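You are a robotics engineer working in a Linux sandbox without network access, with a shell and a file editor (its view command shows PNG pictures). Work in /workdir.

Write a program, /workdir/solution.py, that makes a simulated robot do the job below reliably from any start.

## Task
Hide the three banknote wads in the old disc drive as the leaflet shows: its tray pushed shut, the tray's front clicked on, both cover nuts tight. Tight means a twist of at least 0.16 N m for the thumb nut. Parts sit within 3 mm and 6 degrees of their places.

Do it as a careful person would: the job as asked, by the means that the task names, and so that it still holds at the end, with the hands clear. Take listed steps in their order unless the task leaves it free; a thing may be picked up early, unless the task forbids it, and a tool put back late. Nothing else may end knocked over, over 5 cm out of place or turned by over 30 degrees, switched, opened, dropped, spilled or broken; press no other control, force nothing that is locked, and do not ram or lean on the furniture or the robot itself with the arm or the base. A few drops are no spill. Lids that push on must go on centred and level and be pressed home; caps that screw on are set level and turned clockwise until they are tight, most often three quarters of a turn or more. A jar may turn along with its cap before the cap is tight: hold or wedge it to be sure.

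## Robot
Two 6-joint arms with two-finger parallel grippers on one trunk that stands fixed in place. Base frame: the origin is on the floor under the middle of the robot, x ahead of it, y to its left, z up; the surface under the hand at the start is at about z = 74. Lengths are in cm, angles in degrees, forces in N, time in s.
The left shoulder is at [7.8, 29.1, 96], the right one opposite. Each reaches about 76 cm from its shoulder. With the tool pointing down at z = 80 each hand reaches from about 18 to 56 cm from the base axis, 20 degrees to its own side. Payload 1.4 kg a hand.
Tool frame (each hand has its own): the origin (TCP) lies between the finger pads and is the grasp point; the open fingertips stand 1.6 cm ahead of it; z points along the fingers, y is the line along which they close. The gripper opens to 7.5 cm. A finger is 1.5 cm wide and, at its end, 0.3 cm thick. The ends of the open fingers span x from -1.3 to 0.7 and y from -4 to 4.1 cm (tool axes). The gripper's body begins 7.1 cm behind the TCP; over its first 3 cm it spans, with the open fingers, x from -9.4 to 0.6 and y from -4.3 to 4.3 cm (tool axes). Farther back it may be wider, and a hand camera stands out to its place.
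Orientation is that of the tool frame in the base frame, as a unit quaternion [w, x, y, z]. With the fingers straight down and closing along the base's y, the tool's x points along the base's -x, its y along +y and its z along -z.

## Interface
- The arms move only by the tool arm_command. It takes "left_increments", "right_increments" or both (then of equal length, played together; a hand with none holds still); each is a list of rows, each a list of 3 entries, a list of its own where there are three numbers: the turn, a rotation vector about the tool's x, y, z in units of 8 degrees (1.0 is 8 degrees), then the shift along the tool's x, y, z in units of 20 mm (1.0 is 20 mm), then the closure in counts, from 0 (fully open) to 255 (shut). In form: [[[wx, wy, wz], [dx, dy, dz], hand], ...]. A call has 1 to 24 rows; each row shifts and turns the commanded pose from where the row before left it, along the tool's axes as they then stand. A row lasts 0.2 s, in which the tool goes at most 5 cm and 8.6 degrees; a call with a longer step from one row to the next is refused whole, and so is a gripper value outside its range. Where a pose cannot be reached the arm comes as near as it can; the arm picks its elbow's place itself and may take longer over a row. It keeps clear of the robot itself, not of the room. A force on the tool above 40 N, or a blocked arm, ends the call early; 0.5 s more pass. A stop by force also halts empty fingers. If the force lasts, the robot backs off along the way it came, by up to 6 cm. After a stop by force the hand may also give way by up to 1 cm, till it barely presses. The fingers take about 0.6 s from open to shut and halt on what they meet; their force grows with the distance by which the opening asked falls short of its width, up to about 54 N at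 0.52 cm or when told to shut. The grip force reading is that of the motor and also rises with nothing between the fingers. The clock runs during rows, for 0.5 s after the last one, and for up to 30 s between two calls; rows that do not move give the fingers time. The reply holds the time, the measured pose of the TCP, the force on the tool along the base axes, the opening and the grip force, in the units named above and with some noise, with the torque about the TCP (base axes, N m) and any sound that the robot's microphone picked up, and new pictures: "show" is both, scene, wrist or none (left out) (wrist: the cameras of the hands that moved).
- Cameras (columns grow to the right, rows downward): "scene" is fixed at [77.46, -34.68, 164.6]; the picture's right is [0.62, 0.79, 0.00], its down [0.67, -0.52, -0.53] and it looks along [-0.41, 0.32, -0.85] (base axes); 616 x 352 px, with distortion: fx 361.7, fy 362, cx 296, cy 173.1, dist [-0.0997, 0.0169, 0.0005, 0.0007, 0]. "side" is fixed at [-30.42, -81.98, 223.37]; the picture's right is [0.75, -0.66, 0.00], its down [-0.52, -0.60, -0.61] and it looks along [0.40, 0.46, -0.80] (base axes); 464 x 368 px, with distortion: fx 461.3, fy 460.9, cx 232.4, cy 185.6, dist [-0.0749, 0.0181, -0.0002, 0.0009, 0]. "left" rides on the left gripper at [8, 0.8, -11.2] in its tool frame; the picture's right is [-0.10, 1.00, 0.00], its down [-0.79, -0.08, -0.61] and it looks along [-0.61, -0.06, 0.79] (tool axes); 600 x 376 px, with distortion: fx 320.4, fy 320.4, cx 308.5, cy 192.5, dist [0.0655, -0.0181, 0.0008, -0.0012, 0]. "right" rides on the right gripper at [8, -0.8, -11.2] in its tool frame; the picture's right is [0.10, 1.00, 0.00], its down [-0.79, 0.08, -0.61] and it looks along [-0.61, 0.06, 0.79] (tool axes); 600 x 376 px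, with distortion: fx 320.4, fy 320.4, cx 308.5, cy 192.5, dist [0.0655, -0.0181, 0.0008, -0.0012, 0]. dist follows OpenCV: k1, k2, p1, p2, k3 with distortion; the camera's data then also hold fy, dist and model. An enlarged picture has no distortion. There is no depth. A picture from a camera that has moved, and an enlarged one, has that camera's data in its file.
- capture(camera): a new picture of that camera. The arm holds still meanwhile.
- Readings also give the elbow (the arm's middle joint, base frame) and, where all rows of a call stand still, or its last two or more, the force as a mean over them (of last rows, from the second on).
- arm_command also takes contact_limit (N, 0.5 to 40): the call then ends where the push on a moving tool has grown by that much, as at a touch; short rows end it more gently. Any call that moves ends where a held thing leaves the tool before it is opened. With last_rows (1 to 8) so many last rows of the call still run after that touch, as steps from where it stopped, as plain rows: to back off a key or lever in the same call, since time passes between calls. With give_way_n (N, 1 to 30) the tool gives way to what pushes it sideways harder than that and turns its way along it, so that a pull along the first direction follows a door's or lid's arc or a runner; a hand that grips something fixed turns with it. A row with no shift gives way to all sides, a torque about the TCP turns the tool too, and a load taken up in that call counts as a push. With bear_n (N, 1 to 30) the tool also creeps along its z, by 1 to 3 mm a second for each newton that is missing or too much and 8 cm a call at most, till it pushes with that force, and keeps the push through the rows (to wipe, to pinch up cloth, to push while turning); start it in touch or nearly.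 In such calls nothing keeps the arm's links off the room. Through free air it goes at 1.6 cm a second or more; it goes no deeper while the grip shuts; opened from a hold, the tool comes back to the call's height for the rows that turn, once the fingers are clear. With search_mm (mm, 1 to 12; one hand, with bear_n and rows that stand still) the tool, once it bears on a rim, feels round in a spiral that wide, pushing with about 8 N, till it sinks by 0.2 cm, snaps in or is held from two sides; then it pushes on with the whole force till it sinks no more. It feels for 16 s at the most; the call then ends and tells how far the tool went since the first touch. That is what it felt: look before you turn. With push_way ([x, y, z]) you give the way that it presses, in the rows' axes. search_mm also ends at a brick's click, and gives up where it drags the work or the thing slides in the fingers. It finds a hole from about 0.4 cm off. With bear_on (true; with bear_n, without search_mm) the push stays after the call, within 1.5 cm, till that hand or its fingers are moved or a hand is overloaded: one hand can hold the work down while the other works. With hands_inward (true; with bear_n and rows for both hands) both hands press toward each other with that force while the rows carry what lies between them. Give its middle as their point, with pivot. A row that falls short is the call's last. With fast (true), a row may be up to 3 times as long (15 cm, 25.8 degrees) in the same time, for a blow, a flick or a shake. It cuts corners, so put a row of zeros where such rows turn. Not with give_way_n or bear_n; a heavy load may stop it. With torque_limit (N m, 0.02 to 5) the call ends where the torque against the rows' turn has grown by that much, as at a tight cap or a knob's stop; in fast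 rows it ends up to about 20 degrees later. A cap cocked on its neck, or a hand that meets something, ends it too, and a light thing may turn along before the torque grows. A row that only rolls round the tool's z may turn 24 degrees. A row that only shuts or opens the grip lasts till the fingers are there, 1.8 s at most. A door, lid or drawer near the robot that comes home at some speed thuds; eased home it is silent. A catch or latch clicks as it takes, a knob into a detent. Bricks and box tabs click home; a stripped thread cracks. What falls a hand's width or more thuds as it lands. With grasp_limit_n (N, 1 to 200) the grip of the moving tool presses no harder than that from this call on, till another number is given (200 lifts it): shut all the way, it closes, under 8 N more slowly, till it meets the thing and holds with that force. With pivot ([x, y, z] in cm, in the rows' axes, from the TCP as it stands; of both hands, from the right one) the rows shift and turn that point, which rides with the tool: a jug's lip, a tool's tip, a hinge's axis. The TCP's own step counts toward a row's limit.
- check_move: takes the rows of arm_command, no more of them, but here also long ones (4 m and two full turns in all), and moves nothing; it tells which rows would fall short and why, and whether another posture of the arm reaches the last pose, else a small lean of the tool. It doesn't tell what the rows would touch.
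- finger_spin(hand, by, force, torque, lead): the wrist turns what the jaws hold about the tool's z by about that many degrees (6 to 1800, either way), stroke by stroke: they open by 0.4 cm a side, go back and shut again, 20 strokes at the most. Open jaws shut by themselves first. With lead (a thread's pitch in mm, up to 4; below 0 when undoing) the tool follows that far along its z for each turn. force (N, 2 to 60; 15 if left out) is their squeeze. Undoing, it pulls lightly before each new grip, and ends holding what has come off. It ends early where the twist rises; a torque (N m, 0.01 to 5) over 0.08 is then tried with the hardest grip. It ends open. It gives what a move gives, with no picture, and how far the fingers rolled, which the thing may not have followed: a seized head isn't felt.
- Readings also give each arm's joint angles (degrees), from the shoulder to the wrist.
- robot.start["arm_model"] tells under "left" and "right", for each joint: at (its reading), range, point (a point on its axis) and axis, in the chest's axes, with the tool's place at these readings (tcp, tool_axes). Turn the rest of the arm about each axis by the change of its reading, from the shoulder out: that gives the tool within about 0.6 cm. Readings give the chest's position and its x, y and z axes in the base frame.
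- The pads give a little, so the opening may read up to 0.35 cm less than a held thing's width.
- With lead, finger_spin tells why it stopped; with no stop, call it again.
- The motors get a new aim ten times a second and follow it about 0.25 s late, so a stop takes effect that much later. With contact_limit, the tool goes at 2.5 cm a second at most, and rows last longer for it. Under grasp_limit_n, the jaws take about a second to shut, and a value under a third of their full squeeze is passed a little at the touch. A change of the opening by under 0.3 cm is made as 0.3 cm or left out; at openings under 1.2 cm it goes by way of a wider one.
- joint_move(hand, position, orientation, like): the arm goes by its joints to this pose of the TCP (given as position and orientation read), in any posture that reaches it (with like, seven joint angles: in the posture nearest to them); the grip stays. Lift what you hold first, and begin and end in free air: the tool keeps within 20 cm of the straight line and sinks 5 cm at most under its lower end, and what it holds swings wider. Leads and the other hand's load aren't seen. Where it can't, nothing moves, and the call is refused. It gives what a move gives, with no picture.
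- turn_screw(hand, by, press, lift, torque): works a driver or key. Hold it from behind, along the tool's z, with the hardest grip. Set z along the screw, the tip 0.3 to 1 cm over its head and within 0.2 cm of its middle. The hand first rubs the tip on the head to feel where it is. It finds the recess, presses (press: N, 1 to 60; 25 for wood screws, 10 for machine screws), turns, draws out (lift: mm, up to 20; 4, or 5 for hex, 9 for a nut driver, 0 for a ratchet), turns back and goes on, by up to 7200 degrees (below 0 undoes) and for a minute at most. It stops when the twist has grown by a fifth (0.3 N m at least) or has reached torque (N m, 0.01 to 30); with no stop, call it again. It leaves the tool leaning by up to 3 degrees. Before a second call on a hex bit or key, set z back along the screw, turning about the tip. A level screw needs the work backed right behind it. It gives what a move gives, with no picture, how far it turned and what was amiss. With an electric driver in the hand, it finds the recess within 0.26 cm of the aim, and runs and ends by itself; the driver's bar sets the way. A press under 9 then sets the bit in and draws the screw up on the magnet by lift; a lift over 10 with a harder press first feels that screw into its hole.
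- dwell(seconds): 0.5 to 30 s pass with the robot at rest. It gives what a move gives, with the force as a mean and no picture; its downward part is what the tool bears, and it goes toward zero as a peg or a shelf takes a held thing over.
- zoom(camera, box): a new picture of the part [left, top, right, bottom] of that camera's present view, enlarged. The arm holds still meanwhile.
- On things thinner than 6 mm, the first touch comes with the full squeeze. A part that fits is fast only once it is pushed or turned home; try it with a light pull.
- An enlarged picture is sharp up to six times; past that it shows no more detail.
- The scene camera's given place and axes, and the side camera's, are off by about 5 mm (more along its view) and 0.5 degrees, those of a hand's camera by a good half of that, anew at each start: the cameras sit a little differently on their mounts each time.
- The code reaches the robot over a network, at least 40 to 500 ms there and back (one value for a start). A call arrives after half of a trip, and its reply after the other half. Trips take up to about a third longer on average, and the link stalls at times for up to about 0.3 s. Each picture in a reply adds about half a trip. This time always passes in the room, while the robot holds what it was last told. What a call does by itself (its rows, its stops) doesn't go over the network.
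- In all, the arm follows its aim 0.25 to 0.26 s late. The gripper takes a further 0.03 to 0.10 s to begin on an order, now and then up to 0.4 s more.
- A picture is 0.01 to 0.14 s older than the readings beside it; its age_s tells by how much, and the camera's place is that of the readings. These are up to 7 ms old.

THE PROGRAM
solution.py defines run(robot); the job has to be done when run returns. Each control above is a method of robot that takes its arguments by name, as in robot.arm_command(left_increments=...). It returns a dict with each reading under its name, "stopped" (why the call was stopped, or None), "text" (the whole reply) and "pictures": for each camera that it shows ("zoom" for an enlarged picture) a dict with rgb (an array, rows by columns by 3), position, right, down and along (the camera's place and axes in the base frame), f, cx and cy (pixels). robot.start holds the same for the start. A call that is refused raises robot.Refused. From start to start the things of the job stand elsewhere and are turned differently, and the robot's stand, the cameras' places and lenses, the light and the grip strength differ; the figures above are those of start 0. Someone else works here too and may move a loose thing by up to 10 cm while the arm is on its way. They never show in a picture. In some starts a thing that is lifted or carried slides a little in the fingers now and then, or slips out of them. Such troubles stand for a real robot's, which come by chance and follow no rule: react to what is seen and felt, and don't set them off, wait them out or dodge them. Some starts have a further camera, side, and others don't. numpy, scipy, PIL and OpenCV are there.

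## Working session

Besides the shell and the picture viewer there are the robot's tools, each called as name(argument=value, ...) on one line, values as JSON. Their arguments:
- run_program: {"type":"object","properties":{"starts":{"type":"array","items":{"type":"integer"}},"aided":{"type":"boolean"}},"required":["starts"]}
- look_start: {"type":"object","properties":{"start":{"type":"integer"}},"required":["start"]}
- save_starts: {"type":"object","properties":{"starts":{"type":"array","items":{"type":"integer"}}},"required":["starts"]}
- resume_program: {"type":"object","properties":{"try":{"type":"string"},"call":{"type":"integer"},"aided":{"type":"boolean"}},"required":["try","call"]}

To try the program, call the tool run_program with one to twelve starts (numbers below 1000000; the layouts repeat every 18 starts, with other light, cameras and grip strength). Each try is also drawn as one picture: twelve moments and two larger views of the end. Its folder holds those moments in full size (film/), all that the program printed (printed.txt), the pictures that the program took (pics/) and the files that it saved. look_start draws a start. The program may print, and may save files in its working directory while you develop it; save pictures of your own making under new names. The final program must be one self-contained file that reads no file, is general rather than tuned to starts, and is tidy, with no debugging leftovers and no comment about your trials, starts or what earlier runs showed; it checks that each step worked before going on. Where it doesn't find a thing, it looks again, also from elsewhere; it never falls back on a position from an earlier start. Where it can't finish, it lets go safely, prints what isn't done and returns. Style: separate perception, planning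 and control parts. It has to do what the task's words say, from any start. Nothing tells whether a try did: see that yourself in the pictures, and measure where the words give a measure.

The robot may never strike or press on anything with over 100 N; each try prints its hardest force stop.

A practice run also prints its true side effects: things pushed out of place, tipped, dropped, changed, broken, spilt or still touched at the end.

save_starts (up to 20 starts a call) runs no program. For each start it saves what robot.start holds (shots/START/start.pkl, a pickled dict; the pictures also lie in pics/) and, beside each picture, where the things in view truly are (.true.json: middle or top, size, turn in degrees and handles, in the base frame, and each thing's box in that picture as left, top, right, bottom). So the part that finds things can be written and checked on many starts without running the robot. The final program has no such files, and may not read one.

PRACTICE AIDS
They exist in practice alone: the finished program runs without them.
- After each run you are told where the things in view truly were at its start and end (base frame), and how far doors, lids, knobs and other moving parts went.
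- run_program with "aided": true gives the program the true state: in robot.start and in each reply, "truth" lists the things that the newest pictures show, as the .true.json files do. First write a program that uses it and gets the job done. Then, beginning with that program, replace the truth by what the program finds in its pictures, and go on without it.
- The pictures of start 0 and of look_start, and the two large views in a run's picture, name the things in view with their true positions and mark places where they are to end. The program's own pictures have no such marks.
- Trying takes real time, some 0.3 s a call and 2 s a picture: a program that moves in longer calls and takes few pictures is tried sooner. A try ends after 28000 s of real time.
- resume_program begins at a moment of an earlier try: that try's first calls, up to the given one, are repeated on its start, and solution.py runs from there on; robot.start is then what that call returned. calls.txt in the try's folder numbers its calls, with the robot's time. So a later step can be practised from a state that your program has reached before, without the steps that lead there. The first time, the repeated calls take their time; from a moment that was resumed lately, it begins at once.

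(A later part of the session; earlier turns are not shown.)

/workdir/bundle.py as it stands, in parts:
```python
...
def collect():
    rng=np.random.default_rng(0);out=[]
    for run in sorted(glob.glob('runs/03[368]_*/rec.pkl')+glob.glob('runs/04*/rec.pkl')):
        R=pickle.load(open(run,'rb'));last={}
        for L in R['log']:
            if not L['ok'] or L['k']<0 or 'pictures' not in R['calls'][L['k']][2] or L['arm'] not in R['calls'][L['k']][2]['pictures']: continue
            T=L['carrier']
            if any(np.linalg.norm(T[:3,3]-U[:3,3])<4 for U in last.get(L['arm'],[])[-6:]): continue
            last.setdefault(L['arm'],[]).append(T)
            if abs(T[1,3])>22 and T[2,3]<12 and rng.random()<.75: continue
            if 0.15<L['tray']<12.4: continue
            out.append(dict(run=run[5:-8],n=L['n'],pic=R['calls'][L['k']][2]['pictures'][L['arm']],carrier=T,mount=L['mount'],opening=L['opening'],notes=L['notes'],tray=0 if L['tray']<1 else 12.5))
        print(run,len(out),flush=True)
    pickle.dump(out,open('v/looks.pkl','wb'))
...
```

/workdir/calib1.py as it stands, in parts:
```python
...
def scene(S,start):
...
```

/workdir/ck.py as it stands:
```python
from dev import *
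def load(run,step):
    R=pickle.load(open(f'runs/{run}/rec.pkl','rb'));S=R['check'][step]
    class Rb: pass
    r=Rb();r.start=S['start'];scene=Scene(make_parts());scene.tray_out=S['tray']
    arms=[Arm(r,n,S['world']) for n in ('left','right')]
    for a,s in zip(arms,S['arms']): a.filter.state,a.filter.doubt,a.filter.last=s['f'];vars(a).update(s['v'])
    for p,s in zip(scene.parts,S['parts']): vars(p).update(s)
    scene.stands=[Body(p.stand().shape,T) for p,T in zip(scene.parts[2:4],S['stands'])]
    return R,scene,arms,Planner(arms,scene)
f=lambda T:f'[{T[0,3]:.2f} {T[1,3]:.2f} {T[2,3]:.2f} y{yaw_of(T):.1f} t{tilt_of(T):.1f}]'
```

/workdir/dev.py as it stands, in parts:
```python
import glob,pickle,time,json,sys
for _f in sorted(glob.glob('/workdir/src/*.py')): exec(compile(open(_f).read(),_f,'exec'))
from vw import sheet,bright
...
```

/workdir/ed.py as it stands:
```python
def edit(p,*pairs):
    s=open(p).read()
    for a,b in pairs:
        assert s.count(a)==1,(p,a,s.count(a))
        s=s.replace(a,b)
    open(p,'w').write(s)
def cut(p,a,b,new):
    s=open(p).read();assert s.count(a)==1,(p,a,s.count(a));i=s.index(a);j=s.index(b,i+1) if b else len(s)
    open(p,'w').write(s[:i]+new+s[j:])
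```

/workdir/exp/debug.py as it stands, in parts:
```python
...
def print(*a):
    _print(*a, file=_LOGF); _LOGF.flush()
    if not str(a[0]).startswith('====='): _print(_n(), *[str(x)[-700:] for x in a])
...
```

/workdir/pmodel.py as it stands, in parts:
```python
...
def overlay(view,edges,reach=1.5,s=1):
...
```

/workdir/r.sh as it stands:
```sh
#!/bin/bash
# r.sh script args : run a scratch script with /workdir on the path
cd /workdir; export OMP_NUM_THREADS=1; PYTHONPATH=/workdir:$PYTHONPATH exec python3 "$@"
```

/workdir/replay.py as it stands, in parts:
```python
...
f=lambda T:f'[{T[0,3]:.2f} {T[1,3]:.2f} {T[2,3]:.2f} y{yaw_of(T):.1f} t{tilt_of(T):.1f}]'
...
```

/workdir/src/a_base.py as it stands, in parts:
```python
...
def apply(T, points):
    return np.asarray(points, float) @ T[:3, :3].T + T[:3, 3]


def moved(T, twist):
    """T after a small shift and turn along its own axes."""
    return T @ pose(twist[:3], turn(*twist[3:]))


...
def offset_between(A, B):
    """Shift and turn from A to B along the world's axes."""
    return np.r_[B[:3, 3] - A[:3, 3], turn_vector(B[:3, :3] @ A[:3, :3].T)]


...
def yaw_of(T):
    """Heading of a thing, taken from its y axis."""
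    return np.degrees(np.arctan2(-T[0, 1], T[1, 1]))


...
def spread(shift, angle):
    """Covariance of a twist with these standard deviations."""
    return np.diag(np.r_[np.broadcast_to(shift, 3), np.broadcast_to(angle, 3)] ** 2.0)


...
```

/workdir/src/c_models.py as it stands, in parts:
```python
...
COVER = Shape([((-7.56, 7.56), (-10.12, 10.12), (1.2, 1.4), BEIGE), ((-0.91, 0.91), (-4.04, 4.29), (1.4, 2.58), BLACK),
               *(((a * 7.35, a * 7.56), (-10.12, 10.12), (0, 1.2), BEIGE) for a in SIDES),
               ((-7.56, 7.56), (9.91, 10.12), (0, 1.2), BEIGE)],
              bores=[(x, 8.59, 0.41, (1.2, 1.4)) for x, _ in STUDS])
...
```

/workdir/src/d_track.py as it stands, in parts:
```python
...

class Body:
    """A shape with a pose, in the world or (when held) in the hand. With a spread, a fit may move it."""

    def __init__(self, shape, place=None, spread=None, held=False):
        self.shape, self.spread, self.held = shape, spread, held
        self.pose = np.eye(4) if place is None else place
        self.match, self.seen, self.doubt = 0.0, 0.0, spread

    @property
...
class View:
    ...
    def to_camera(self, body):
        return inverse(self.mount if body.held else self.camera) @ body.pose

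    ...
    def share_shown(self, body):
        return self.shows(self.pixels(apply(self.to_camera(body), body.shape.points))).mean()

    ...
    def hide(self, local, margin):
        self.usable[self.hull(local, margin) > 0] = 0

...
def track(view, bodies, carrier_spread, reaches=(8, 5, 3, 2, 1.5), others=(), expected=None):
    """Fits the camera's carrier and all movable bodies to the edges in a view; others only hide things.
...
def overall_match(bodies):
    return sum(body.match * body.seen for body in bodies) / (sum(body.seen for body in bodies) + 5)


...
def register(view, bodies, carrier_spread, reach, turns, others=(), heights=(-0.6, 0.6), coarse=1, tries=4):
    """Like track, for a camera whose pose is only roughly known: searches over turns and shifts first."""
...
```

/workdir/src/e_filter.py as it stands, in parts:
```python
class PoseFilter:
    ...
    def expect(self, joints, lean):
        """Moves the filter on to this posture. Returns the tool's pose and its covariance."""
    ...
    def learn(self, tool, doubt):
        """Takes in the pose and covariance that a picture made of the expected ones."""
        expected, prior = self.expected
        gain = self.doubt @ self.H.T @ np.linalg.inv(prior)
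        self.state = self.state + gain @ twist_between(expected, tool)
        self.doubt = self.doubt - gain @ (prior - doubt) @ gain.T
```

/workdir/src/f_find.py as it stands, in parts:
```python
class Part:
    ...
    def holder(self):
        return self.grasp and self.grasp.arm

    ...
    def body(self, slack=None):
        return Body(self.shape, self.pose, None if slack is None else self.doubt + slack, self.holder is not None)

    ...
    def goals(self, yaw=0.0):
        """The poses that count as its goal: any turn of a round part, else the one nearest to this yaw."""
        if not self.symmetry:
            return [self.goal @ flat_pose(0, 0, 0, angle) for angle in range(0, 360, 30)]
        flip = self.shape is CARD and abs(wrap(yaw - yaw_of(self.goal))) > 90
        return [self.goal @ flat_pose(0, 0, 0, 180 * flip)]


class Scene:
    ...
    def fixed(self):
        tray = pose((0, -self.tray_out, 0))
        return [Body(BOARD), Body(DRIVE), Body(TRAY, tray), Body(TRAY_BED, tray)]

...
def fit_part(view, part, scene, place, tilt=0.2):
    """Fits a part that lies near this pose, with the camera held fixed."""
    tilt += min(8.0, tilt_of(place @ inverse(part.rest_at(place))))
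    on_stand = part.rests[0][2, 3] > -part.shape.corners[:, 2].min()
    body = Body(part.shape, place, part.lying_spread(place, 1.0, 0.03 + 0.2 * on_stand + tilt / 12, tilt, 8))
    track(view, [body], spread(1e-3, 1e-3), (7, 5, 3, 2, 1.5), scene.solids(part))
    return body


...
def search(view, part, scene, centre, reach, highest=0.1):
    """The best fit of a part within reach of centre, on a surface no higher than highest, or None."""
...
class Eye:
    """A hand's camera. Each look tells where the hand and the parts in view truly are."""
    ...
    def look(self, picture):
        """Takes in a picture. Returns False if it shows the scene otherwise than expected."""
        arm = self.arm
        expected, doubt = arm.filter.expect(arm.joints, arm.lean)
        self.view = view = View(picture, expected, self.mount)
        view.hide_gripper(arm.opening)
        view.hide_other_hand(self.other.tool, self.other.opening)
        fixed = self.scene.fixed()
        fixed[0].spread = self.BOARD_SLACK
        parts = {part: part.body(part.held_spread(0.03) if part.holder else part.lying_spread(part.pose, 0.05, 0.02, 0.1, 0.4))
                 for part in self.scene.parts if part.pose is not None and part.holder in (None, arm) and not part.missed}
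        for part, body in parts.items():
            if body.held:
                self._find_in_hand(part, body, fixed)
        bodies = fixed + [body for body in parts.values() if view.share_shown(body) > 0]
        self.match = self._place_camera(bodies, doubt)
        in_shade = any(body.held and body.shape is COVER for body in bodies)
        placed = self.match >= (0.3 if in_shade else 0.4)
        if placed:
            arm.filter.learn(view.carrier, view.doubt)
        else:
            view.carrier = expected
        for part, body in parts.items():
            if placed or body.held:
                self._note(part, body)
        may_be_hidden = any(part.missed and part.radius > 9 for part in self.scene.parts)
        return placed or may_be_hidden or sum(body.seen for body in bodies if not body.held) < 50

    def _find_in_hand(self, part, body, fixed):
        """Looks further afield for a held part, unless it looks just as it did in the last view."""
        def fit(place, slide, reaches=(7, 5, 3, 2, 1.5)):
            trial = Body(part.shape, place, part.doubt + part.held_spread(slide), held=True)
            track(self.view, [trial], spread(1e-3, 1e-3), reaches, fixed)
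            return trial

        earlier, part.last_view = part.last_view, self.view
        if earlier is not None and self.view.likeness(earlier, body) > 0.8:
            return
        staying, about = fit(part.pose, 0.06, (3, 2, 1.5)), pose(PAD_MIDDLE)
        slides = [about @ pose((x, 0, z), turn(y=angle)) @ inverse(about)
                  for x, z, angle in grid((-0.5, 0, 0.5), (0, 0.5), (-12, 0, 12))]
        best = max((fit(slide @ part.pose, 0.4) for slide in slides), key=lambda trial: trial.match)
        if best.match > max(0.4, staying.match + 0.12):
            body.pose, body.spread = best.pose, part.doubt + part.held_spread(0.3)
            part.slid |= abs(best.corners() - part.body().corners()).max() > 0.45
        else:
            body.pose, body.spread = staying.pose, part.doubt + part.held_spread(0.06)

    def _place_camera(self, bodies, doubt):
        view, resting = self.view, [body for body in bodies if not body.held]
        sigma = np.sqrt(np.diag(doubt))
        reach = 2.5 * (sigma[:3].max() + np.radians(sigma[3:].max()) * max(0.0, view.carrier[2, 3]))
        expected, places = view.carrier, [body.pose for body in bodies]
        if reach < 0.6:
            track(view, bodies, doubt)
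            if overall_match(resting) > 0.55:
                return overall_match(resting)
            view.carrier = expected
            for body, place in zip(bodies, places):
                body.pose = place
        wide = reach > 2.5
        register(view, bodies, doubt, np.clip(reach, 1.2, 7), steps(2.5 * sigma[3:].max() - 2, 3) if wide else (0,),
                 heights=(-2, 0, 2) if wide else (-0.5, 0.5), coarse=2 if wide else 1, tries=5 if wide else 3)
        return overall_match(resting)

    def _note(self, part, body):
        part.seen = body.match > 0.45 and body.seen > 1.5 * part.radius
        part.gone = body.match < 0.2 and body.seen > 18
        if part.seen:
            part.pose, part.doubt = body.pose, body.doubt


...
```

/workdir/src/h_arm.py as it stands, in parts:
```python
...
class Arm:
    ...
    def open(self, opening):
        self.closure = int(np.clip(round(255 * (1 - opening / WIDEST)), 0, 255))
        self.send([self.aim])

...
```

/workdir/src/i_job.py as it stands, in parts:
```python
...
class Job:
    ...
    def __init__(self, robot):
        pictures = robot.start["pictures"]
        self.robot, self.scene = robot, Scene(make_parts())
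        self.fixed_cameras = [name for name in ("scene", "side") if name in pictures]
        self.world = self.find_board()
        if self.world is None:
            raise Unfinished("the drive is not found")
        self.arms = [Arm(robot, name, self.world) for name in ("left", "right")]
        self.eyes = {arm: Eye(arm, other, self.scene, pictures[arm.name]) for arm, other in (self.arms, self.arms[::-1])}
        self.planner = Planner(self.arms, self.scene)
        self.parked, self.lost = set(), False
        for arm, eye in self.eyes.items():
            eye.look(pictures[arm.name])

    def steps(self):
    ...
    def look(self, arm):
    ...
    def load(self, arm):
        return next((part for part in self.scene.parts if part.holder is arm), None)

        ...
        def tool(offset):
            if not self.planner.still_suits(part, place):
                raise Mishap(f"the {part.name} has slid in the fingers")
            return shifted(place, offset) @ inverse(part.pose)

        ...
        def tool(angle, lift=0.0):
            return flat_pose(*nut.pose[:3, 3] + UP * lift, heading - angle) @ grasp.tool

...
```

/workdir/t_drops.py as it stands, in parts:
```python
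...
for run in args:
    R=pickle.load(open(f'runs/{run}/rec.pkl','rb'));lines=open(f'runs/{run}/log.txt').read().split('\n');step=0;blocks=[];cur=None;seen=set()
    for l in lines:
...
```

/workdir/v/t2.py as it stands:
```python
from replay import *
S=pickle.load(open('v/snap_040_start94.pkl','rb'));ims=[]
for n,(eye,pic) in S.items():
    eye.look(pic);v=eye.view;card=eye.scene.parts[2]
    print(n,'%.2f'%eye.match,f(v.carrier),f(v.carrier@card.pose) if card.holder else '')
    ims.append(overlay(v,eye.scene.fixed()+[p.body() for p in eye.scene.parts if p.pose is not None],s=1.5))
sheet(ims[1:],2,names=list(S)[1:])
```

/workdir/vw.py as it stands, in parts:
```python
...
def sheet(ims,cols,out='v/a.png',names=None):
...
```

View /workdir/v/a.png

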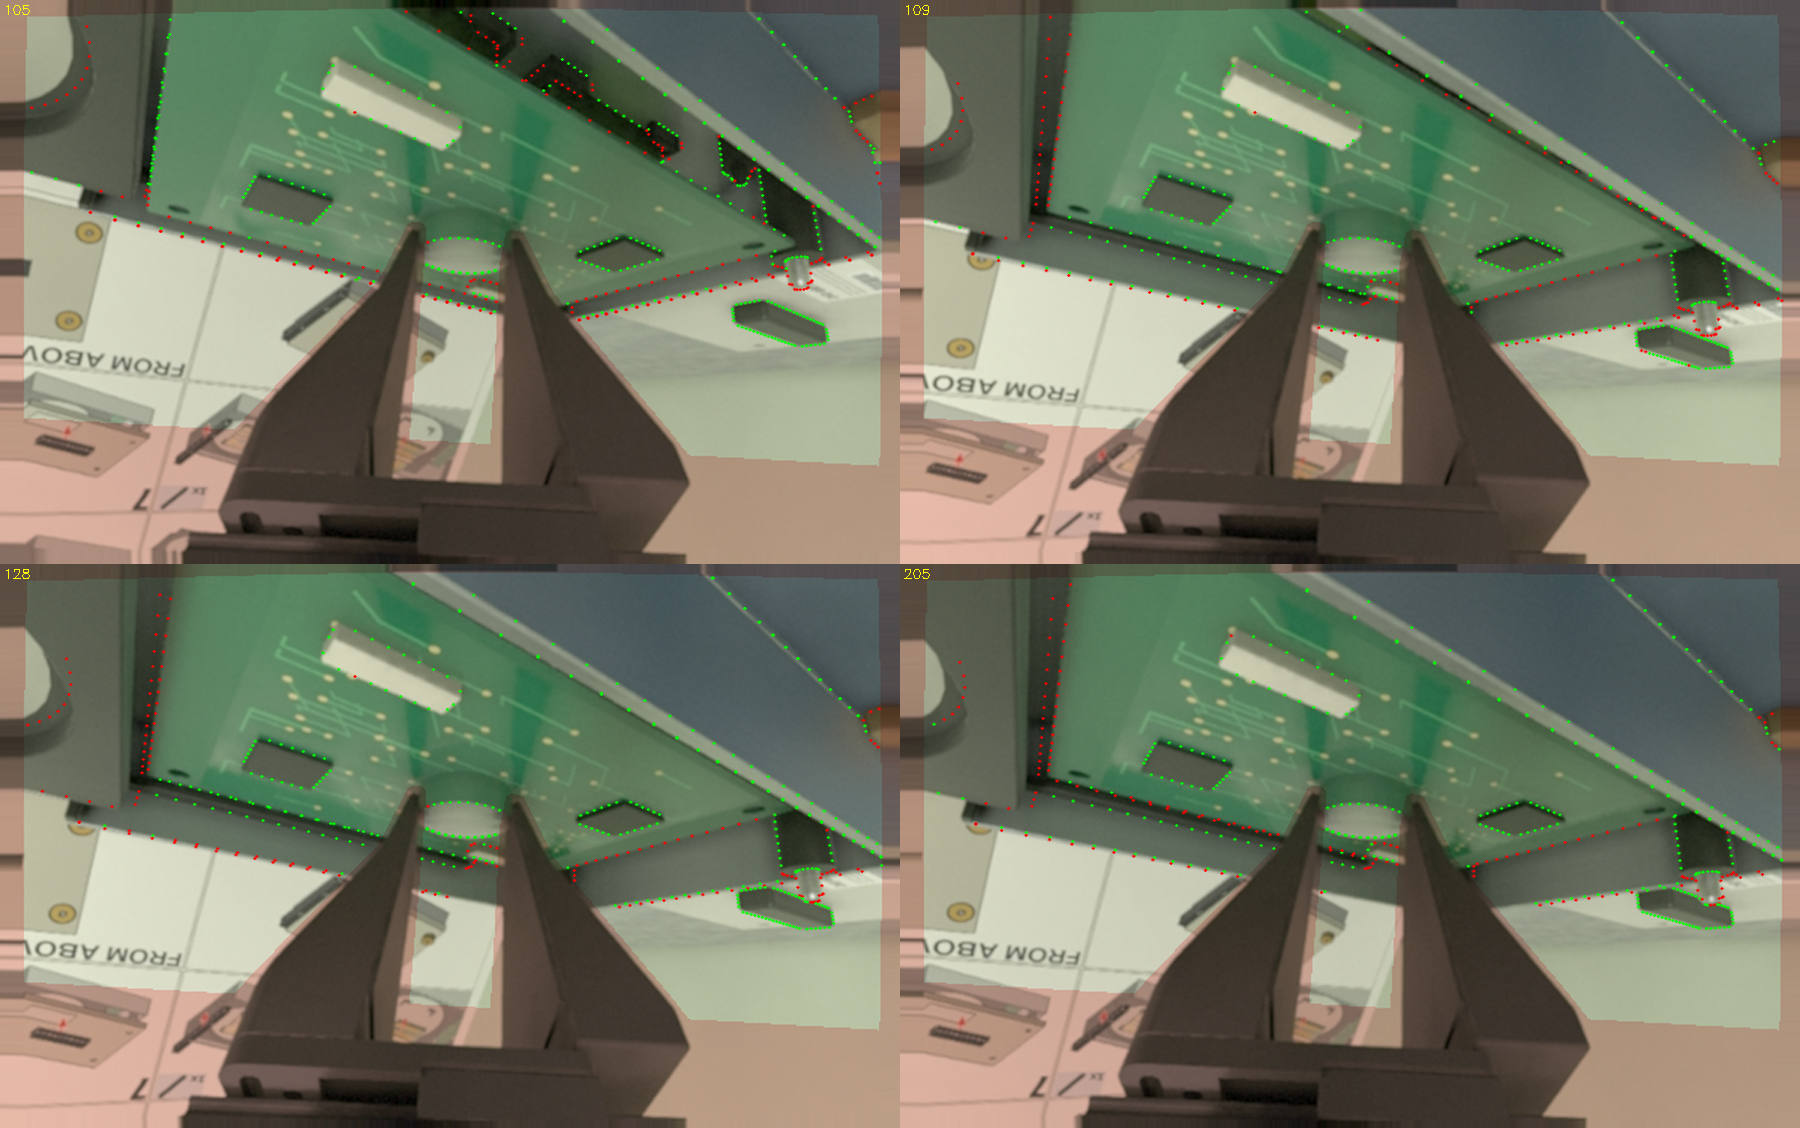

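```bash
cd /workdir && cat > v/t3.py <<'EOF'
from replay import *
S=pickle.load(open('v/snap_040_start94.pkl','rb'));ims=[];rng=np.random.default_rng(0)
for n,(eye,pic) in S.items():
    arm=eye.arm;T,doubt=copy.deepcopy(arm.filter).expect(arm.joints,arm.lean);print(n,'prior sd',np.sqrt(np.diag(doubt)))
    eye.look(pic);v=eye.view;card=eye.scene.parts[2];T0=v.carrier;res=[]
    for k in range(25):
        v.carrier=moved(T0,rng.normal(size=6)*[.3,.3,.3,.8,.8,.8]*(k>0))
        fx=eye.scene.fixed();fx[0].spread=Eye.BOARD_SLACK
        m=track(v,fx,spread(1,3),(8,5,3,2,1.5,1.5),[p.body() for p in eye.scene.parts if p.pose is not None])
        res.append((m,v.carrier,[round(b.match,2) for b in fx],[round(b.seen) for b in fx]))
    print('  from own',f'{res[0][0]:.2f}',f(res[0][1]@card.pose),res[0][2:])
    res.sort(key=lambda r:-r[0])
    for m,T,a,b in res[:4]: print('  ',f'{m:.2f}',f(T),f(T@card.pose),a,b)
    v.carrier=res[0][1]
    ims.append(overlay(v,eye.scene.fixed(),[p.body() for p in eye.scene.parts if p.pose is not None],s=1.5))
sheet(ims[:4],2,names=list(S)[:4])
EOF
./r.sh v/t3.py
```

```text
99 prior sd [0.33 0.28 0.24 0.39 0.53 0.36]
  from own 0.67 [0.14 -0.28 5.37 y-0.1 t1.3] ([np.float64(0.56), np.float64(0.72), np.float64(0.56), np.float64(0.25)], [10, 182, 18, 7])
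   0.67 [-0.32 -0.51 7.37 y29.9 t145.8] [0.14 -0.28 5.37 y-0.1 t1.2] [np.float64(0.58), np.float64(0.72), np.float64(0.56), np.float64(0.25)] [10, 182, 18, 7]
   0.67 [-0.32 -0.50 7.37 y29.9 t145.8] [0.14 -0.28 5.37 y-0.1 t1.3] [np.float64(0.58), np.float64(0.72), np.float64(0.56), np.float64(0.25)] [10, 182, 18, 7]
   0.67 [-0.32 -0.50 7.37 y29.9 t145.8] [0.14 -0.28 5.37 y-0.1 t1.3] [np.float64(0.58), np.float64(0.72), np.float64(0.56), np.float64(0.25)] [10, 182, 18, 7]
   0.67 [-0.32 -0.50 7.37 y29.9 t145.8] [0.14 -0.28 5.37 y-0.1 t1.3] [np.float64(0.58), np.float64(0.72), np.float64(0.56), np.float64(0.25)] [10, 182, 18, 7]
105 prior sd [0.11 0.07 0.08 0.19 0.23 0.17]
  from own 0.48 [-0.01 -0.54 3.96 y0.1 t0.6] ([np.float64(0.26), np.float64(0.49), np.float64(0.74), np.float64(0.0)], [9, 299, 22, 10])
   0.52 [-0.41 -0.49 5.88 y30.1 t145.4] [0.04 -0.25 3.90 y0.0 t0.5] [np.float64(0.59), np.float64(0.55), np.float64(0.1), np.float64(0.8)] [9, 292, 18, 9]
   0.52 [-0.41 -0.49 5.88 y30.1 t145.4] [0.04 -0.25 3.90 y0.0 t0.5] [np.float64(0.58), np.float64(0.55), np.float64(0.1), np.float64(0.8)] [9, 292, 18, 9]
   0.52 [-0.41 -0.49 5.88 y30.1 t145.4] [0.04 -0.25 3.90 y0.1 t0.5] [np.float64(0.58), np.float64(0.55), np.float64(0.1), np.float64(0.8)] [9, 292, 18, 9]
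   0.52 [-0.41 -0.49 5.88 y30.1 t145.4] [0.04 -0.25 3.90 y0.0 t0.5] [np.float64(0.54), np.float64(0.55), np.float64(0.1), np.float64(0.8)] [9, 292, 18, 9]
109 prior sd [0.08 0.06 0.05 0.16 0.18 0.14]
  from own 0.62 [0.02 -0.25 2.50 y-0.1 t0.8] ([np.float64(0.49), np.float64(0.68), np.float64(0.08), np.float64(0.74)], [7, 228, 21, 7])
   0.63 [-0.45 -0.97 4.51 y30.2 t145.4] [0.00 -0.71 2.53 y0.2 t0.5] [np.float64(0.17), np.float64(0.68), np.float64(0.66), np.float64(0.09)] [7, 222, 22, 10]
   0.63 [-0.45 -0.97 4.51 y30.2 t145.4] [0.00 -0.71 2.53 y0.2 t0.5] [np.float64(0.17), np.float64(0.68), np.float64(0.66), np.float64(0.09)] [7, 222, 22, 10]
   0.63 [-0.45 -0.97 4.51 y30.2 t145.4] [0.00 -0.71 2.53 y0.2 t0.5] [np.float64(0.16), np.float64(0.68), np.float64(0.66), np.float64(0.09)] [7, 222, 22, 10]
   0.63 [-0.45 -0.96 4.51 y30.2 t145.4] [0.00 -0.71 2.53 y0.1 t0.5] [np.float64(0.17), np.float64(0.68), np.float64(0.66), np.float64(0.09)] [7, 222, 22, 10]
128 prior sd [0.07 0.05 0.04 0.13 0.14 0.13]
  from own 0.66 [0.06 -0.74 2.40 y0.2 t0.4] ([np.float64(0.18), np.float64(0.71), np.float64(0.66), np.float64(0.04)], [5, 220, 23, 9])
   0.66 [-0.41 -1.02 4.38 y30.2 t144.6] [0.06 -0.74 2.40 y0.2 t0.5] [np.float64(0.18), np.float64(0.71), np.float64(0.66), np.float64(0.05)] [5, 220, 23, 9]
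   0.66 [-0.41 -1.02 4.38 y30.2 t144.6] [0.06 -0.74 2.40 y0.2 t0.5] [np.float64(0.19), np.float64(0.71), np.float64(0.66), np.float64(0.05)] [5, 220, 23, 9]
   0.66 [-0.41 -1.02 4.38 y30.2 t144.6] [0.06 -0.74 2.40 y0.2 t0.5] [np.float64(0.18), np.float64(0.71), np.float64(0.66), np.float64(0.05)] [5, 220, 23, 9]
   0.66 [-0.41 -1.02 4.38 y30.2 t144.6] [0.06 -0.74 2.40 y0.2 t0.4] [np.float64(0.19), np.float64(0.71), np.float64(0.66), np.float64(0.05)] [5, 220, 23, 9]
205 prior sd [0.04 0.04 0.03 0.11 0.09 0.1 ]
  from own 0.61 [0.07 -0.73 2.36 y0.3 t0.2] ([np.float64(0.21), np.float64(0.66), np.float64(0.61), np.float64(0.11)], [5, 213, 23, 9])
   0.61 [-0.42 -1.01 4.31 y30.1 t144.3] [0.07 -0.73 2.37 y0.3 t0.2] [np.float64(0.21), np.float64(0.66), np.float64(0.61), np.float64(0.11)] [5, 213, 23, 9]
   0.61 [-0.42 -1.01 4.31 y30.1 t144.3] [0.07 -0.73 2.37 y0.3 t0.2] [np.float64(0.21), np.float64(0.66), np.float64(0.61), np.float64(0.11)] [5, 213, 23, 9]
   0.61 [-0.42 -1.01 4.31 y30.1 t144.3] [0.07 -0.73 2.37 y0.3 t0.2] [np.float64(0.21), np.float64(0.66), np.float64(0.61), np.float64(0.11)] [5, 213, 23, 9]
   0.61 [-0.42 -1.01 4.31 y30.1 t144.3] [0.07 -0.73 2.36 y0.3 t0.2] [np.float64(0.21), np.float64(0.66), np.float64(0.61), np.float64(0.11)] [5, 213, 23, 9]
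```

View /workdir/v/a.png

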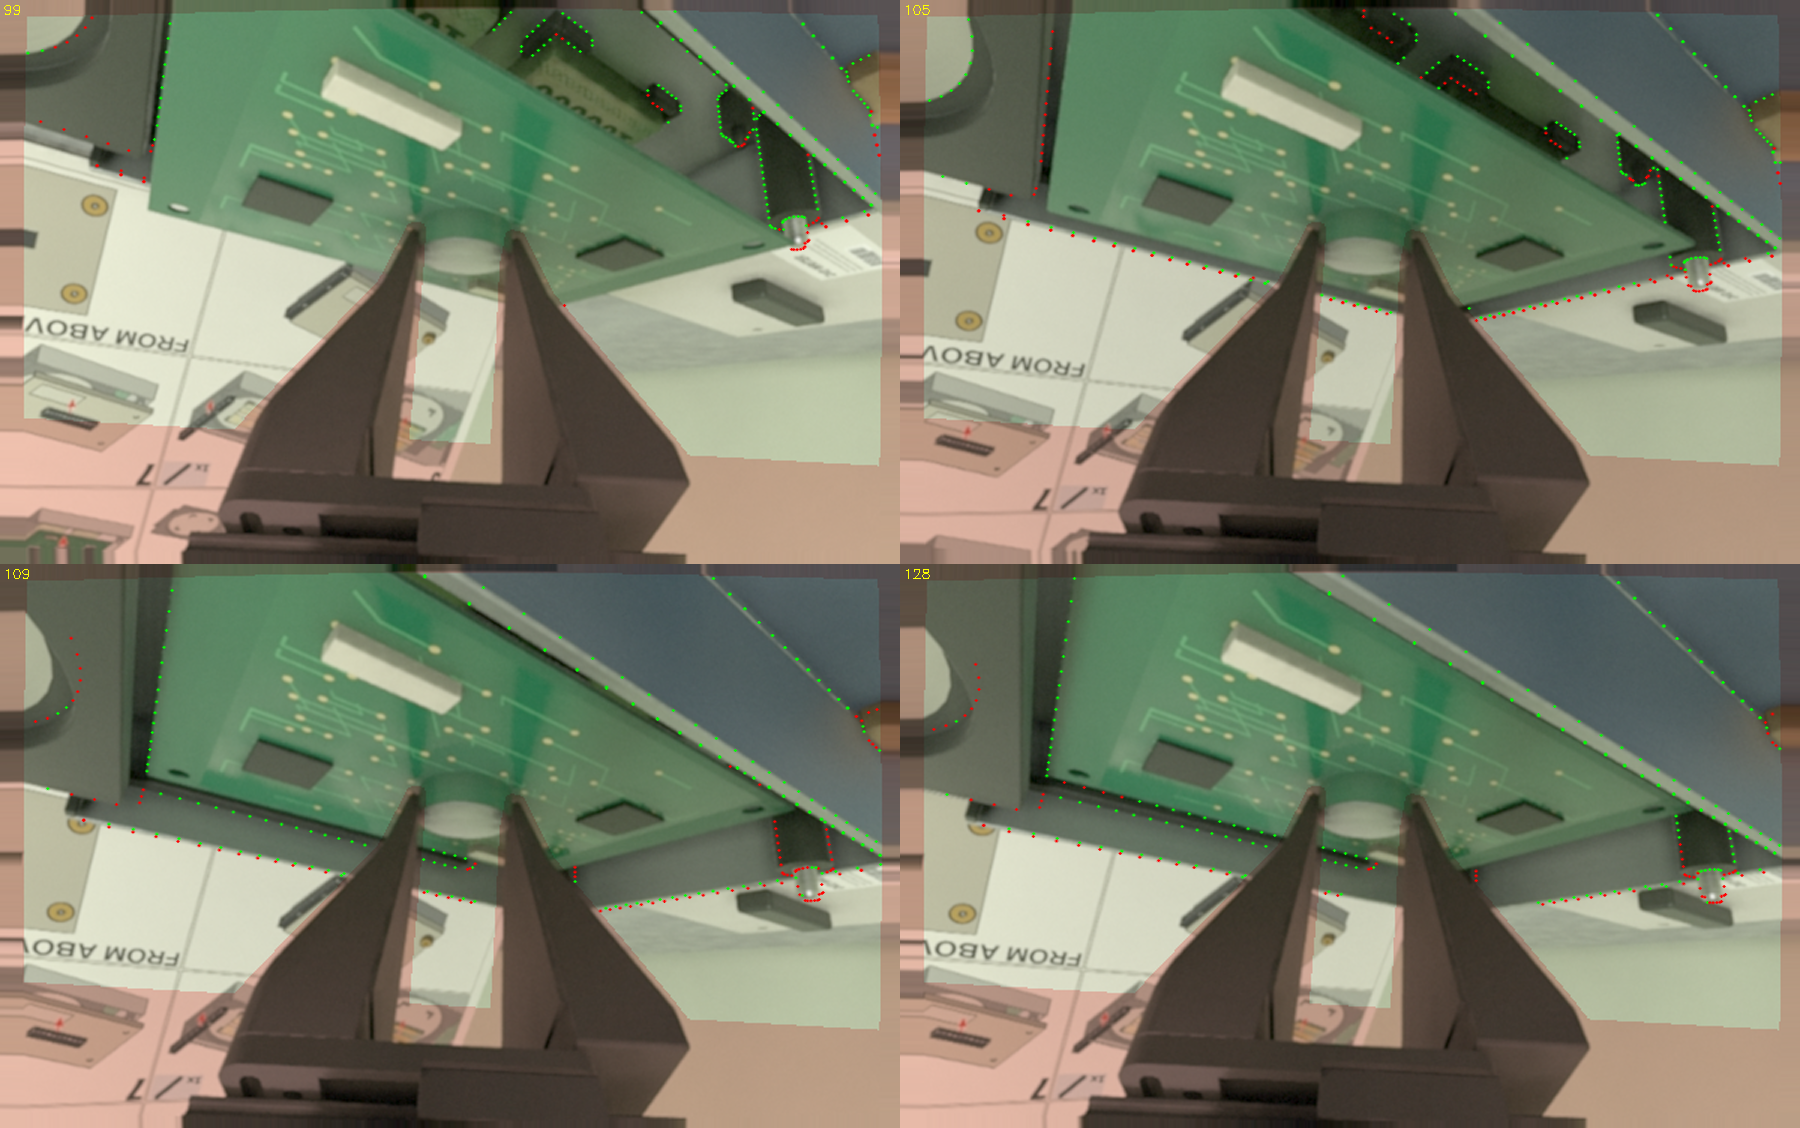

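```bash
cd /workdir && sed -i "s#glob.glob('/workdir/src/\*.py')#glob.glob(__import__('os').environ.get('SRC','/workdir/src')+'/*.py')#" dev.py && head -3 dev.py && cp -r src old/src_ctx14b && cat > t_bias.py <<'EOF'
# t_bias.py out steps... : re-runs perception on recorded steps; error of the held part's estimate at the moment it sits in its place
from ck import *
import re,os
out={};STEPS=list(map(int,sys.argv[2:]));PART={1:0,2:1,3:2,5:3,6:4,7:5,8:6,9:7}
for path in sorted(glob.glob('runs/03[3-8]_*/rec.pkl')+glob.glob('runs/04*/rec.pkl')):
    run=path[5:-8];lines=open(f'runs/{run}/log.txt').read().split('\n');R0=None
    for step in STEPS:
        try: R,scene,arms,pl=load(run,step)
        except KeyError: continue
        if R['base']: continue
        S=R['check'][step];n0=S['n'];n1=R['check'][step+1]['n'] if step+1 in R['check'] else len(R['calls']);pi=PART[step];part=scene.parts[pi]
        good=[int(l.split()[0]) for l in lines if re.search(r'(insert|try_thread)  -> True',l) and n0<int(l.split()[0])<=n1]
        if not good: continue
        end=good[0];eyes={}
        for a,s in zip(arms,S['arms']):
            e=eyes[a.name]=Eye.__new__(Eye);e.other=arms[a is arms[0]];e.arm,e.scene,e.mount,e.view,e.match=a,scene,s['mount'],None,0
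        def put(n):
            for a in arms:
                P=[p for p in R['path'] if p[1]==a.name and p[0]<=n]
                if P: a.joints,a.aim,a.opening=P[-1][3:6]
        looks=[L for L in R['log'] if n0<L['n']<=end];held=[any(i==pi and h for i,T,h,m,s in L['notes']) for L in looks]
        first=len(looks)-1
        while first>0 and held[first-1]: first-=1
        ms=[]
        for j,L in enumerate(looks):
            put(L['n']);e=eyes[L['arm']]
            for i,T,h,m,s in L['notes']:
                q=scene.parts[i]
                if j<first and (m>.45 or h): q.pose=L['carrier']@T if h else T;q.doubt=spread(.1,1)
            if j==first:
                class G: arm=e.arm
                part.grasp=G;part.pose=[T for i,T,h,m,s in L['notes'] if i==pi][0];part.doubt=spread(.05,.8);part.last_view=None
            if j<first-3 and j%3: continue
            e.look(R['calls'][L['k']][2]['pictures'][L['arm']]);ms.append(e.match)
        put(end);T=part.holder.tool@part.pose
        goal=min([p.goals(yaw_of(T))[0] for p in scene.parts if p.shape is part.shape],key=lambda g:np.linalg.norm((g-T)[:3,3]))
        o=offset_between(goal,T);out[run,step]=np.r_[o[:3],o[5]*(step<8),ms[-1]]
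pickle.dump(out,open(sys.argv[1],'wb'))
for step in STEPS:
    A=np.array([v for (r,s),v in out.items() if s==step]);print(step,len(A),'median',np.median(A,0).round(3).tolist(),'sd',A.std(0).round(3).tolist(),'max',abs(A-np.median(A,0)).max(0).round(2).tolist())
EOF
cat > v/e3.py <<'EOF'
from ed import *
cut('src/f_find.py','''        bodies = fixed + [body for body in parts.values() if view.share_shown(body) > 0]''','''    def _find_in_hand''','''        held = [body for body in parts.values() if body.held]
        resting = fixed + [body for body in parts.values() if not body.held and view.share_shown(body) > 0]
        self.match = self._place_camera(resting, held, doubt)
        in_shade = any(body.shape is COVER for body in held)
        placed = self.match >= (0.3 if in_shade else 0.4)
        if placed:
            arm.filter.learn(view.carrier, view.doubt)
        else:
            view.carrier = expected
        track(view, held, FIXED, others=resting)
        for part, body in parts.items():
            if placed or body.held:
                self._note(part, body)
        may_be_hidden = any(part.missed and part.radius > 9 for part in self.scene.parts)
        return placed or may_be_hidden or sum(body.seen for body in resting) < 50

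''')
cut('src/f_find.py','''    def _place_camera''','''    def _note''','''    def _place_camera(self, resting, held, doubt):
        """Fits the camera to what rests on the table. A held part is blanked out, so that its edges can't mislead."""
        view, usable = self.view, self.view.usable.copy()
        for body in held:
            view.hide(apply(view.to_camera(body), body.shape.points), 2.5)
        sigma = np.sqrt(np.diag(doubt))
        reach = 2.5 * (sigma[:3].max() + np.radians(sigma[3:].max()) * max(0.0, view.carrier[2, 3]))
        expected, places, wide = view.carrier, [body.pose for body in resting], reach > 2.5
        if reach >= 0.6 or track(view, resting, doubt) <= 0.55:
            view.carrier = expected
            for body, place in zip(resting, places):
                body.pose = place
            register(view, resting, doubt, np.clip(reach, 1.2, 7), steps(2.5 * sigma[3:].max() - 2, 3) if wide else (0,),
                     heights=(-2, 0, 2) if wide else (-0.5, 0.5), coarse=2 if wide else 1, tries=5 if wide else 3)
        view.usable = usable
        return overall_match(resting)

''')
s=open('src/f_find.py').read().replace('spread(1e-3, 1e-3)','FIXED');open('src/f_find.py','w').write(s)
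edit('src/d_track.py',('class Body:','FIXED = spread(1e-3, 1e-3)\n\n\nclass Body:'),
('for body in bodies if not body.held]\n    points','for body in bodies]\n    points'))
EOF
./r.sh v/e3.py && (SRC=/workdir/old/src_ctx14a timeout 560 ./r.sh t_bias.py v/bias_a.pkl 3 > v/b1.txt 2>&1 & timeout 560 ./r.sh t_bias.py v/bias_c.pkl 3 > v/b2.txt 2>&1; wait); cat v/b1.txt v/b2.txt
```

```text
import glob,pickle,time,json,sys
for _f in sorted(glob.glob(__import__('os').environ.get('SRC','/workdir/src')+'/*.py')): exec(compile(open(_f).read(),_f,'exec'))
from vw import sheet,bright
3 32 median [0.037, -0.024, -0.006, -0.035, 0.628] sd [0.074, 0.114, 0.042, 0.137, 0.087] max [0.14, 0.27, 0.1, 0.34, 0.18]
3 32 median [0.044, -0.009, -0.05, -0.046, 0.62] sd [0.075, 0.117, 0.042, 0.141, 0.08] max [0.16, 0.26, 0.1, 0.38, 0.18]
```

```bash
cd /workdir && cat > v/t4.py <<'EOF'
import pickle,sys,re,numpy as np
np.set_printoptions(suppress=True,precision=2,linewidth=200,floatmode='fixed',sign=' ')
D=[pickle.load(open(p,'rb')) for p in sys.argv[1:]]
N={1:'thick wad',2:'thick wad',3:'circuit card',5:'slim wad',6:'tray front',7:'cover',8:'thumb nut',9:'thumb nut'}
rows=[]
for k in D[0]:
    txt=open(f'runs/{k[0]}/log.txt').read().split('===== %d '%k[1])[1].split('=====')[0]
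    txt=re.split(r'(?:insert|try_thread)  -> True',txt)[0]
    g=re.findall(r'pick %s <(.*?) w'%N[k[1]],txt);n=len(re.findall(r' lower ',txt.split('pick '+N[k[1]])[-1]))
    rows.append((k[1],g[-1] if g else '',k[0],n,*[d.get(k) for d in D]))
for r in sorted(rows,key=lambda r:r[:2]): print('%d %-16s %-13s %d'%r[:4],*r[4:])
EOF
./r.sh v/t4.py v/bias_a.pkl v/bias_c.pkl; ./r.sh v/t2.py
```

```text
3 right p0 h-30    038_start73   1 [ 0.00  0.04  0.01  0.11  0.59] [ 0.00  0.04 -0.03  0.15  0.61]
3 right p0 h-30    040_start91   1 [ 0.14 -0.03 -0.03  0.08  0.67] [ 0.16 -0.02 -0.07  0.05  0.69]
3 right p0 h-60    033_start61   1 [ 0.15 -0.13 -0.06 -0.15  0.61] [ 0.15 -0.12 -0.10 -0.15  0.57]
3 right p0 h-60    033_start63   0 [ 0.03  0.01  0.00  0.01  0.65] [ 0.02  0.02 -0.04  0.04  0.65]
3 right p0 h-60    036_start79   1 [ 0.04  0.03  0.05  0.04  0.57] [ 0.05  0.02  0.01  0.04  0.58]
3 right p0 h-60    038_start72   1 [ 0.08 -0.00  0.04  0.07  0.67] [ 0.09  0.01  0.00  0.08  0.61]
3 right p0 h-60    040_start90   1 [ 0.02 -0.03 -0.01 -0.02  0.60] [ 0.03 -0.07 -0.06 -0.03  0.52]
3 right p0 h-60    040_start97   1 [ 0.01 -0.04  0.01 -0.02  0.61] [ 0.02 -0.05 -0.03  0.01  0.62]
3 right p0 h120    040_start99   1 [ 0.11 -0.15 -0.08 -0.25  0.63] [ 0.11 -0.14 -0.12 -0.24  0.60]
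3 right p0 h60     033_start65   0 [ 0.06 -0.04 -0.02 -0.03  0.64] [ 0.06 -0.03 -0.07 -0.07  0.62]
3 right p0 h60     038_start83   1 [-0.04  0.07 -0.01 -0.10  0.70] [-0.04  0.06 -0.05 -0.13  0.73]
3 right p0 h60     040_start101  1 [-0.06  0.08 -0.02 -0.16  0.73] [-0.06  0.05 -0.06 -0.21  0.71]
3 right p0 h90     038_start74   1 [ 0.13 -0.09  0.00 -0.33  0.79] [ 0.12 -0.06 -0.04 -0.32  0.79]
3 right p0 h90     040_start92   1 [ 0.02 -0.12  0.04 -0.08  0.79] [ 0.01 -0.10 -0.01 -0.10  0.77]
3 right p15 h-0    033_start71   1 [ 0.04  0.19 -0.00  0.09  0.68] [ 0.06  0.20 -0.06  0.16  0.77]
3 right p15 h-0    036_start89   1 [ 0.11 -0.20  0.02 -0.28  0.70] [ 0.13 -0.19 -0.03 -0.26  0.74]
3 right p15 h-0    038_start82   1 [-0.11  0.24 -0.09  0.30  0.64] [-0.08  0.25 -0.15  0.33  0.71]
3 right p20 h-0    033_start59   1 [ 0.04  0.01 -0.04 -0.09  0.63] [ 0.04  0.02 -0.08 -0.06  0.66]
3 right p20 h-0    036_start77   1 [ 0.01 -0.03 -0.08  0.00  0.64] [ 0.01 -0.03 -0.12  0.02  0.66]
3 right p20 h-0    040_start95   1 [ 0.01  0.03 -0.01  0.19  0.67] [ 0.01  0.04 -0.05  0.19  0.69]
3 right p20 h30    033_start69   0 [ 0.15 -0.21 -0.03 -0.15  0.56] [ 0.17 -0.20 -0.08 -0.11  0.60]
3 right p20 h30    033_start70   1 [ 0.18 -0.17 -0.01 -0.15  0.55] [ 0.19 -0.16 -0.05 -0.12  0.61]
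3 right p20 h30    036_start78   1 [-0.01  0.09  0.05 -0.05  0.51] [ 0.02  0.21 -0.03 -0.06  0.59]
3 right p20 h30    038_start75   1 [ 0.05 -0.14 -0.05 -0.05  0.56] [ 0.06 -0.10 -0.09 -0.01  0.62]
3 right p20 h30    040_start93   1 [ 0.15 -0.12  0.01 -0.15  0.59] [ 0.20 -0.05 -0.01 -0.11  0.62]
3 right p20 h30    040_start96   1 [-0.04  0.10  0.00  0.06  0.48] [-0.03  0.13 -0.03  0.11  0.56]
3 right p25 h30    038_start85   1 [-0.06  0.20 -0.06  0.05  0.53] [-0.05  0.22 -0.10  0.09  0.56]
3 right p30 h30    033_start68   1 [ 0.10 -0.06 -0.08 -0.24  0.50] [ 0.08 -0.06 -0.13 -0.23  0.53]
3 right p30 h30    038_start86   1 [-0.02 -0.01 -0.00  0.01  0.54] [ 0.02  0.01 -0.01 -0.03  0.59]
3 right p35 h30    036_start76   1 [ 0.16 -0.14  0.03 -0.22  0.62] [ 0.15 -0.05 -0.06 -0.11  0.58]
3 right p5 h90     033_start62   1 [-0.01  0.14  0.01  0.05  0.81] [-0.02  0.18 -0.04  0.04  0.79]
3 right p5 h90     040_start98   1 [ 0.12 -0.02  0.09 -0.05  0.81] [ 0.11  0.00  0.04 -0.06  0.81]
99 0.66 [-0.26 -0.49 7.24 y30.4 t145.1] [0.21 -0.23 5.25 y0.3 t0.3]
105 0.49 [-0.46 -0.67 5.95 y30.0 t145.4] [-0.01 -0.42 3.97 y0.0 t0.4]
109 0.58 [-0.45 -0.67 4.51 y30.0 t145.5] [0.00 -0.42 2.52 y-0.0 t0.6]
128 0.57 [-0.44 -0.86 4.41 y30.0 t144.7] [0.04 -0.59 2.43 y-0.0 t0.3]
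205 0.60 [-0.43 -0.79 4.32 y30.0 t144.3] [0.06 -0.52 2.37 y0.1 t0.2]
```

```bash
cd /workdir && python3 - <<'EOF'
s=open('t_bias.py').read()
s=s.replace("    run=path[5:-8];lines","    run=path[5:-8]\n    if os.environ.get('RUN',run)!=run: continue\n    lines")
s=s.replace("        if not good: continue\n","        if 'END' in os.environ: good=[int(os.environ['END'])]\n        if not good: continue\n")
s=s.replace("ms.append(e.match)\n","ms.append(e.match)\n            if 'RUN' in os.environ and j>=first:\n                print(L['n'],'%.2f'%e.match,f(e.view.carrier@part.pose),'was',f(L['carrier']@[T for i,T,h,m,s in L['notes'] if i==pi][0]));IMS.append((L['n'],overlay(e.view,scene.fixed()+[p.body() for p in scene.parts if p.pose is not None],s=1.5)))\n")
s=s.replace("out={};","IMS=[];out={};")+"if IMS: I=[IMS[int(k)] for k in os.environ.get('SHOW','1,2,3,-1').split(',')];sheet([i for n,i in I],2,names=[n for n,i in I])\n"
open('t_bias.py','w').write(s)
EOF
RUN=040_start94 END=150 ./r.sh t_bias.py v/x.pkl 3
```

```text
97 0.65 [3.70 -33.48 2.64 y-0.1 t0.9] was [3.69 -33.53 2.68 y-0.1 t0.8]
99 0.66 [0.21 -0.23 5.25 y0.3 t0.4] was [0.13 -0.37 5.36 y0.1 t0.5]
105 0.53 [0.05 -0.25 3.89 y0.2 t0.3] was [-0.02 -0.41 4.00 y0.0 t0.4]
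109 0.58 [0.07 -0.26 2.47 y0.1 t0.4] was [-0.01 -0.40 2.55 y-0.0 t0.6]
111 0.55 [-0.03 -0.40 2.41 y0.2 t0.6] was [-0.11 -0.73 2.49 y0.0 t0.9]
122 0.55 [-0.04 -0.45 2.24 y0.1 t0.4] was [-0.14 -0.77 2.33 y-0.0 t0.7]
128 0.58 [0.10 -0.29 2.37 y0.2 t0.4] was [0.03 -0.57 2.46 y0.0 t0.3]
137 0.54 [0.07 -0.31 2.43 y0.1 t0.1] was [0.01 -0.56 2.52 y-0.1 t0.1]
138 0.58 [0.10 -0.30 2.46 y0.1 t0.1] was [0.04 -0.53 2.54 y-0.0 t0.0]
149 0.56 [0.04 -0.44 2.34 y0.1 t0.2] was [-0.03 -0.73 2.41 y-0.0 t0.4]
3 1 median [0.098, 0.347, 0.922, 0.049, 0.562] sd [0.0, 0.0, 0.0, 0.0, 0.0] max [0.0, 0.0, 0.0, 0.0, 0.0]
```

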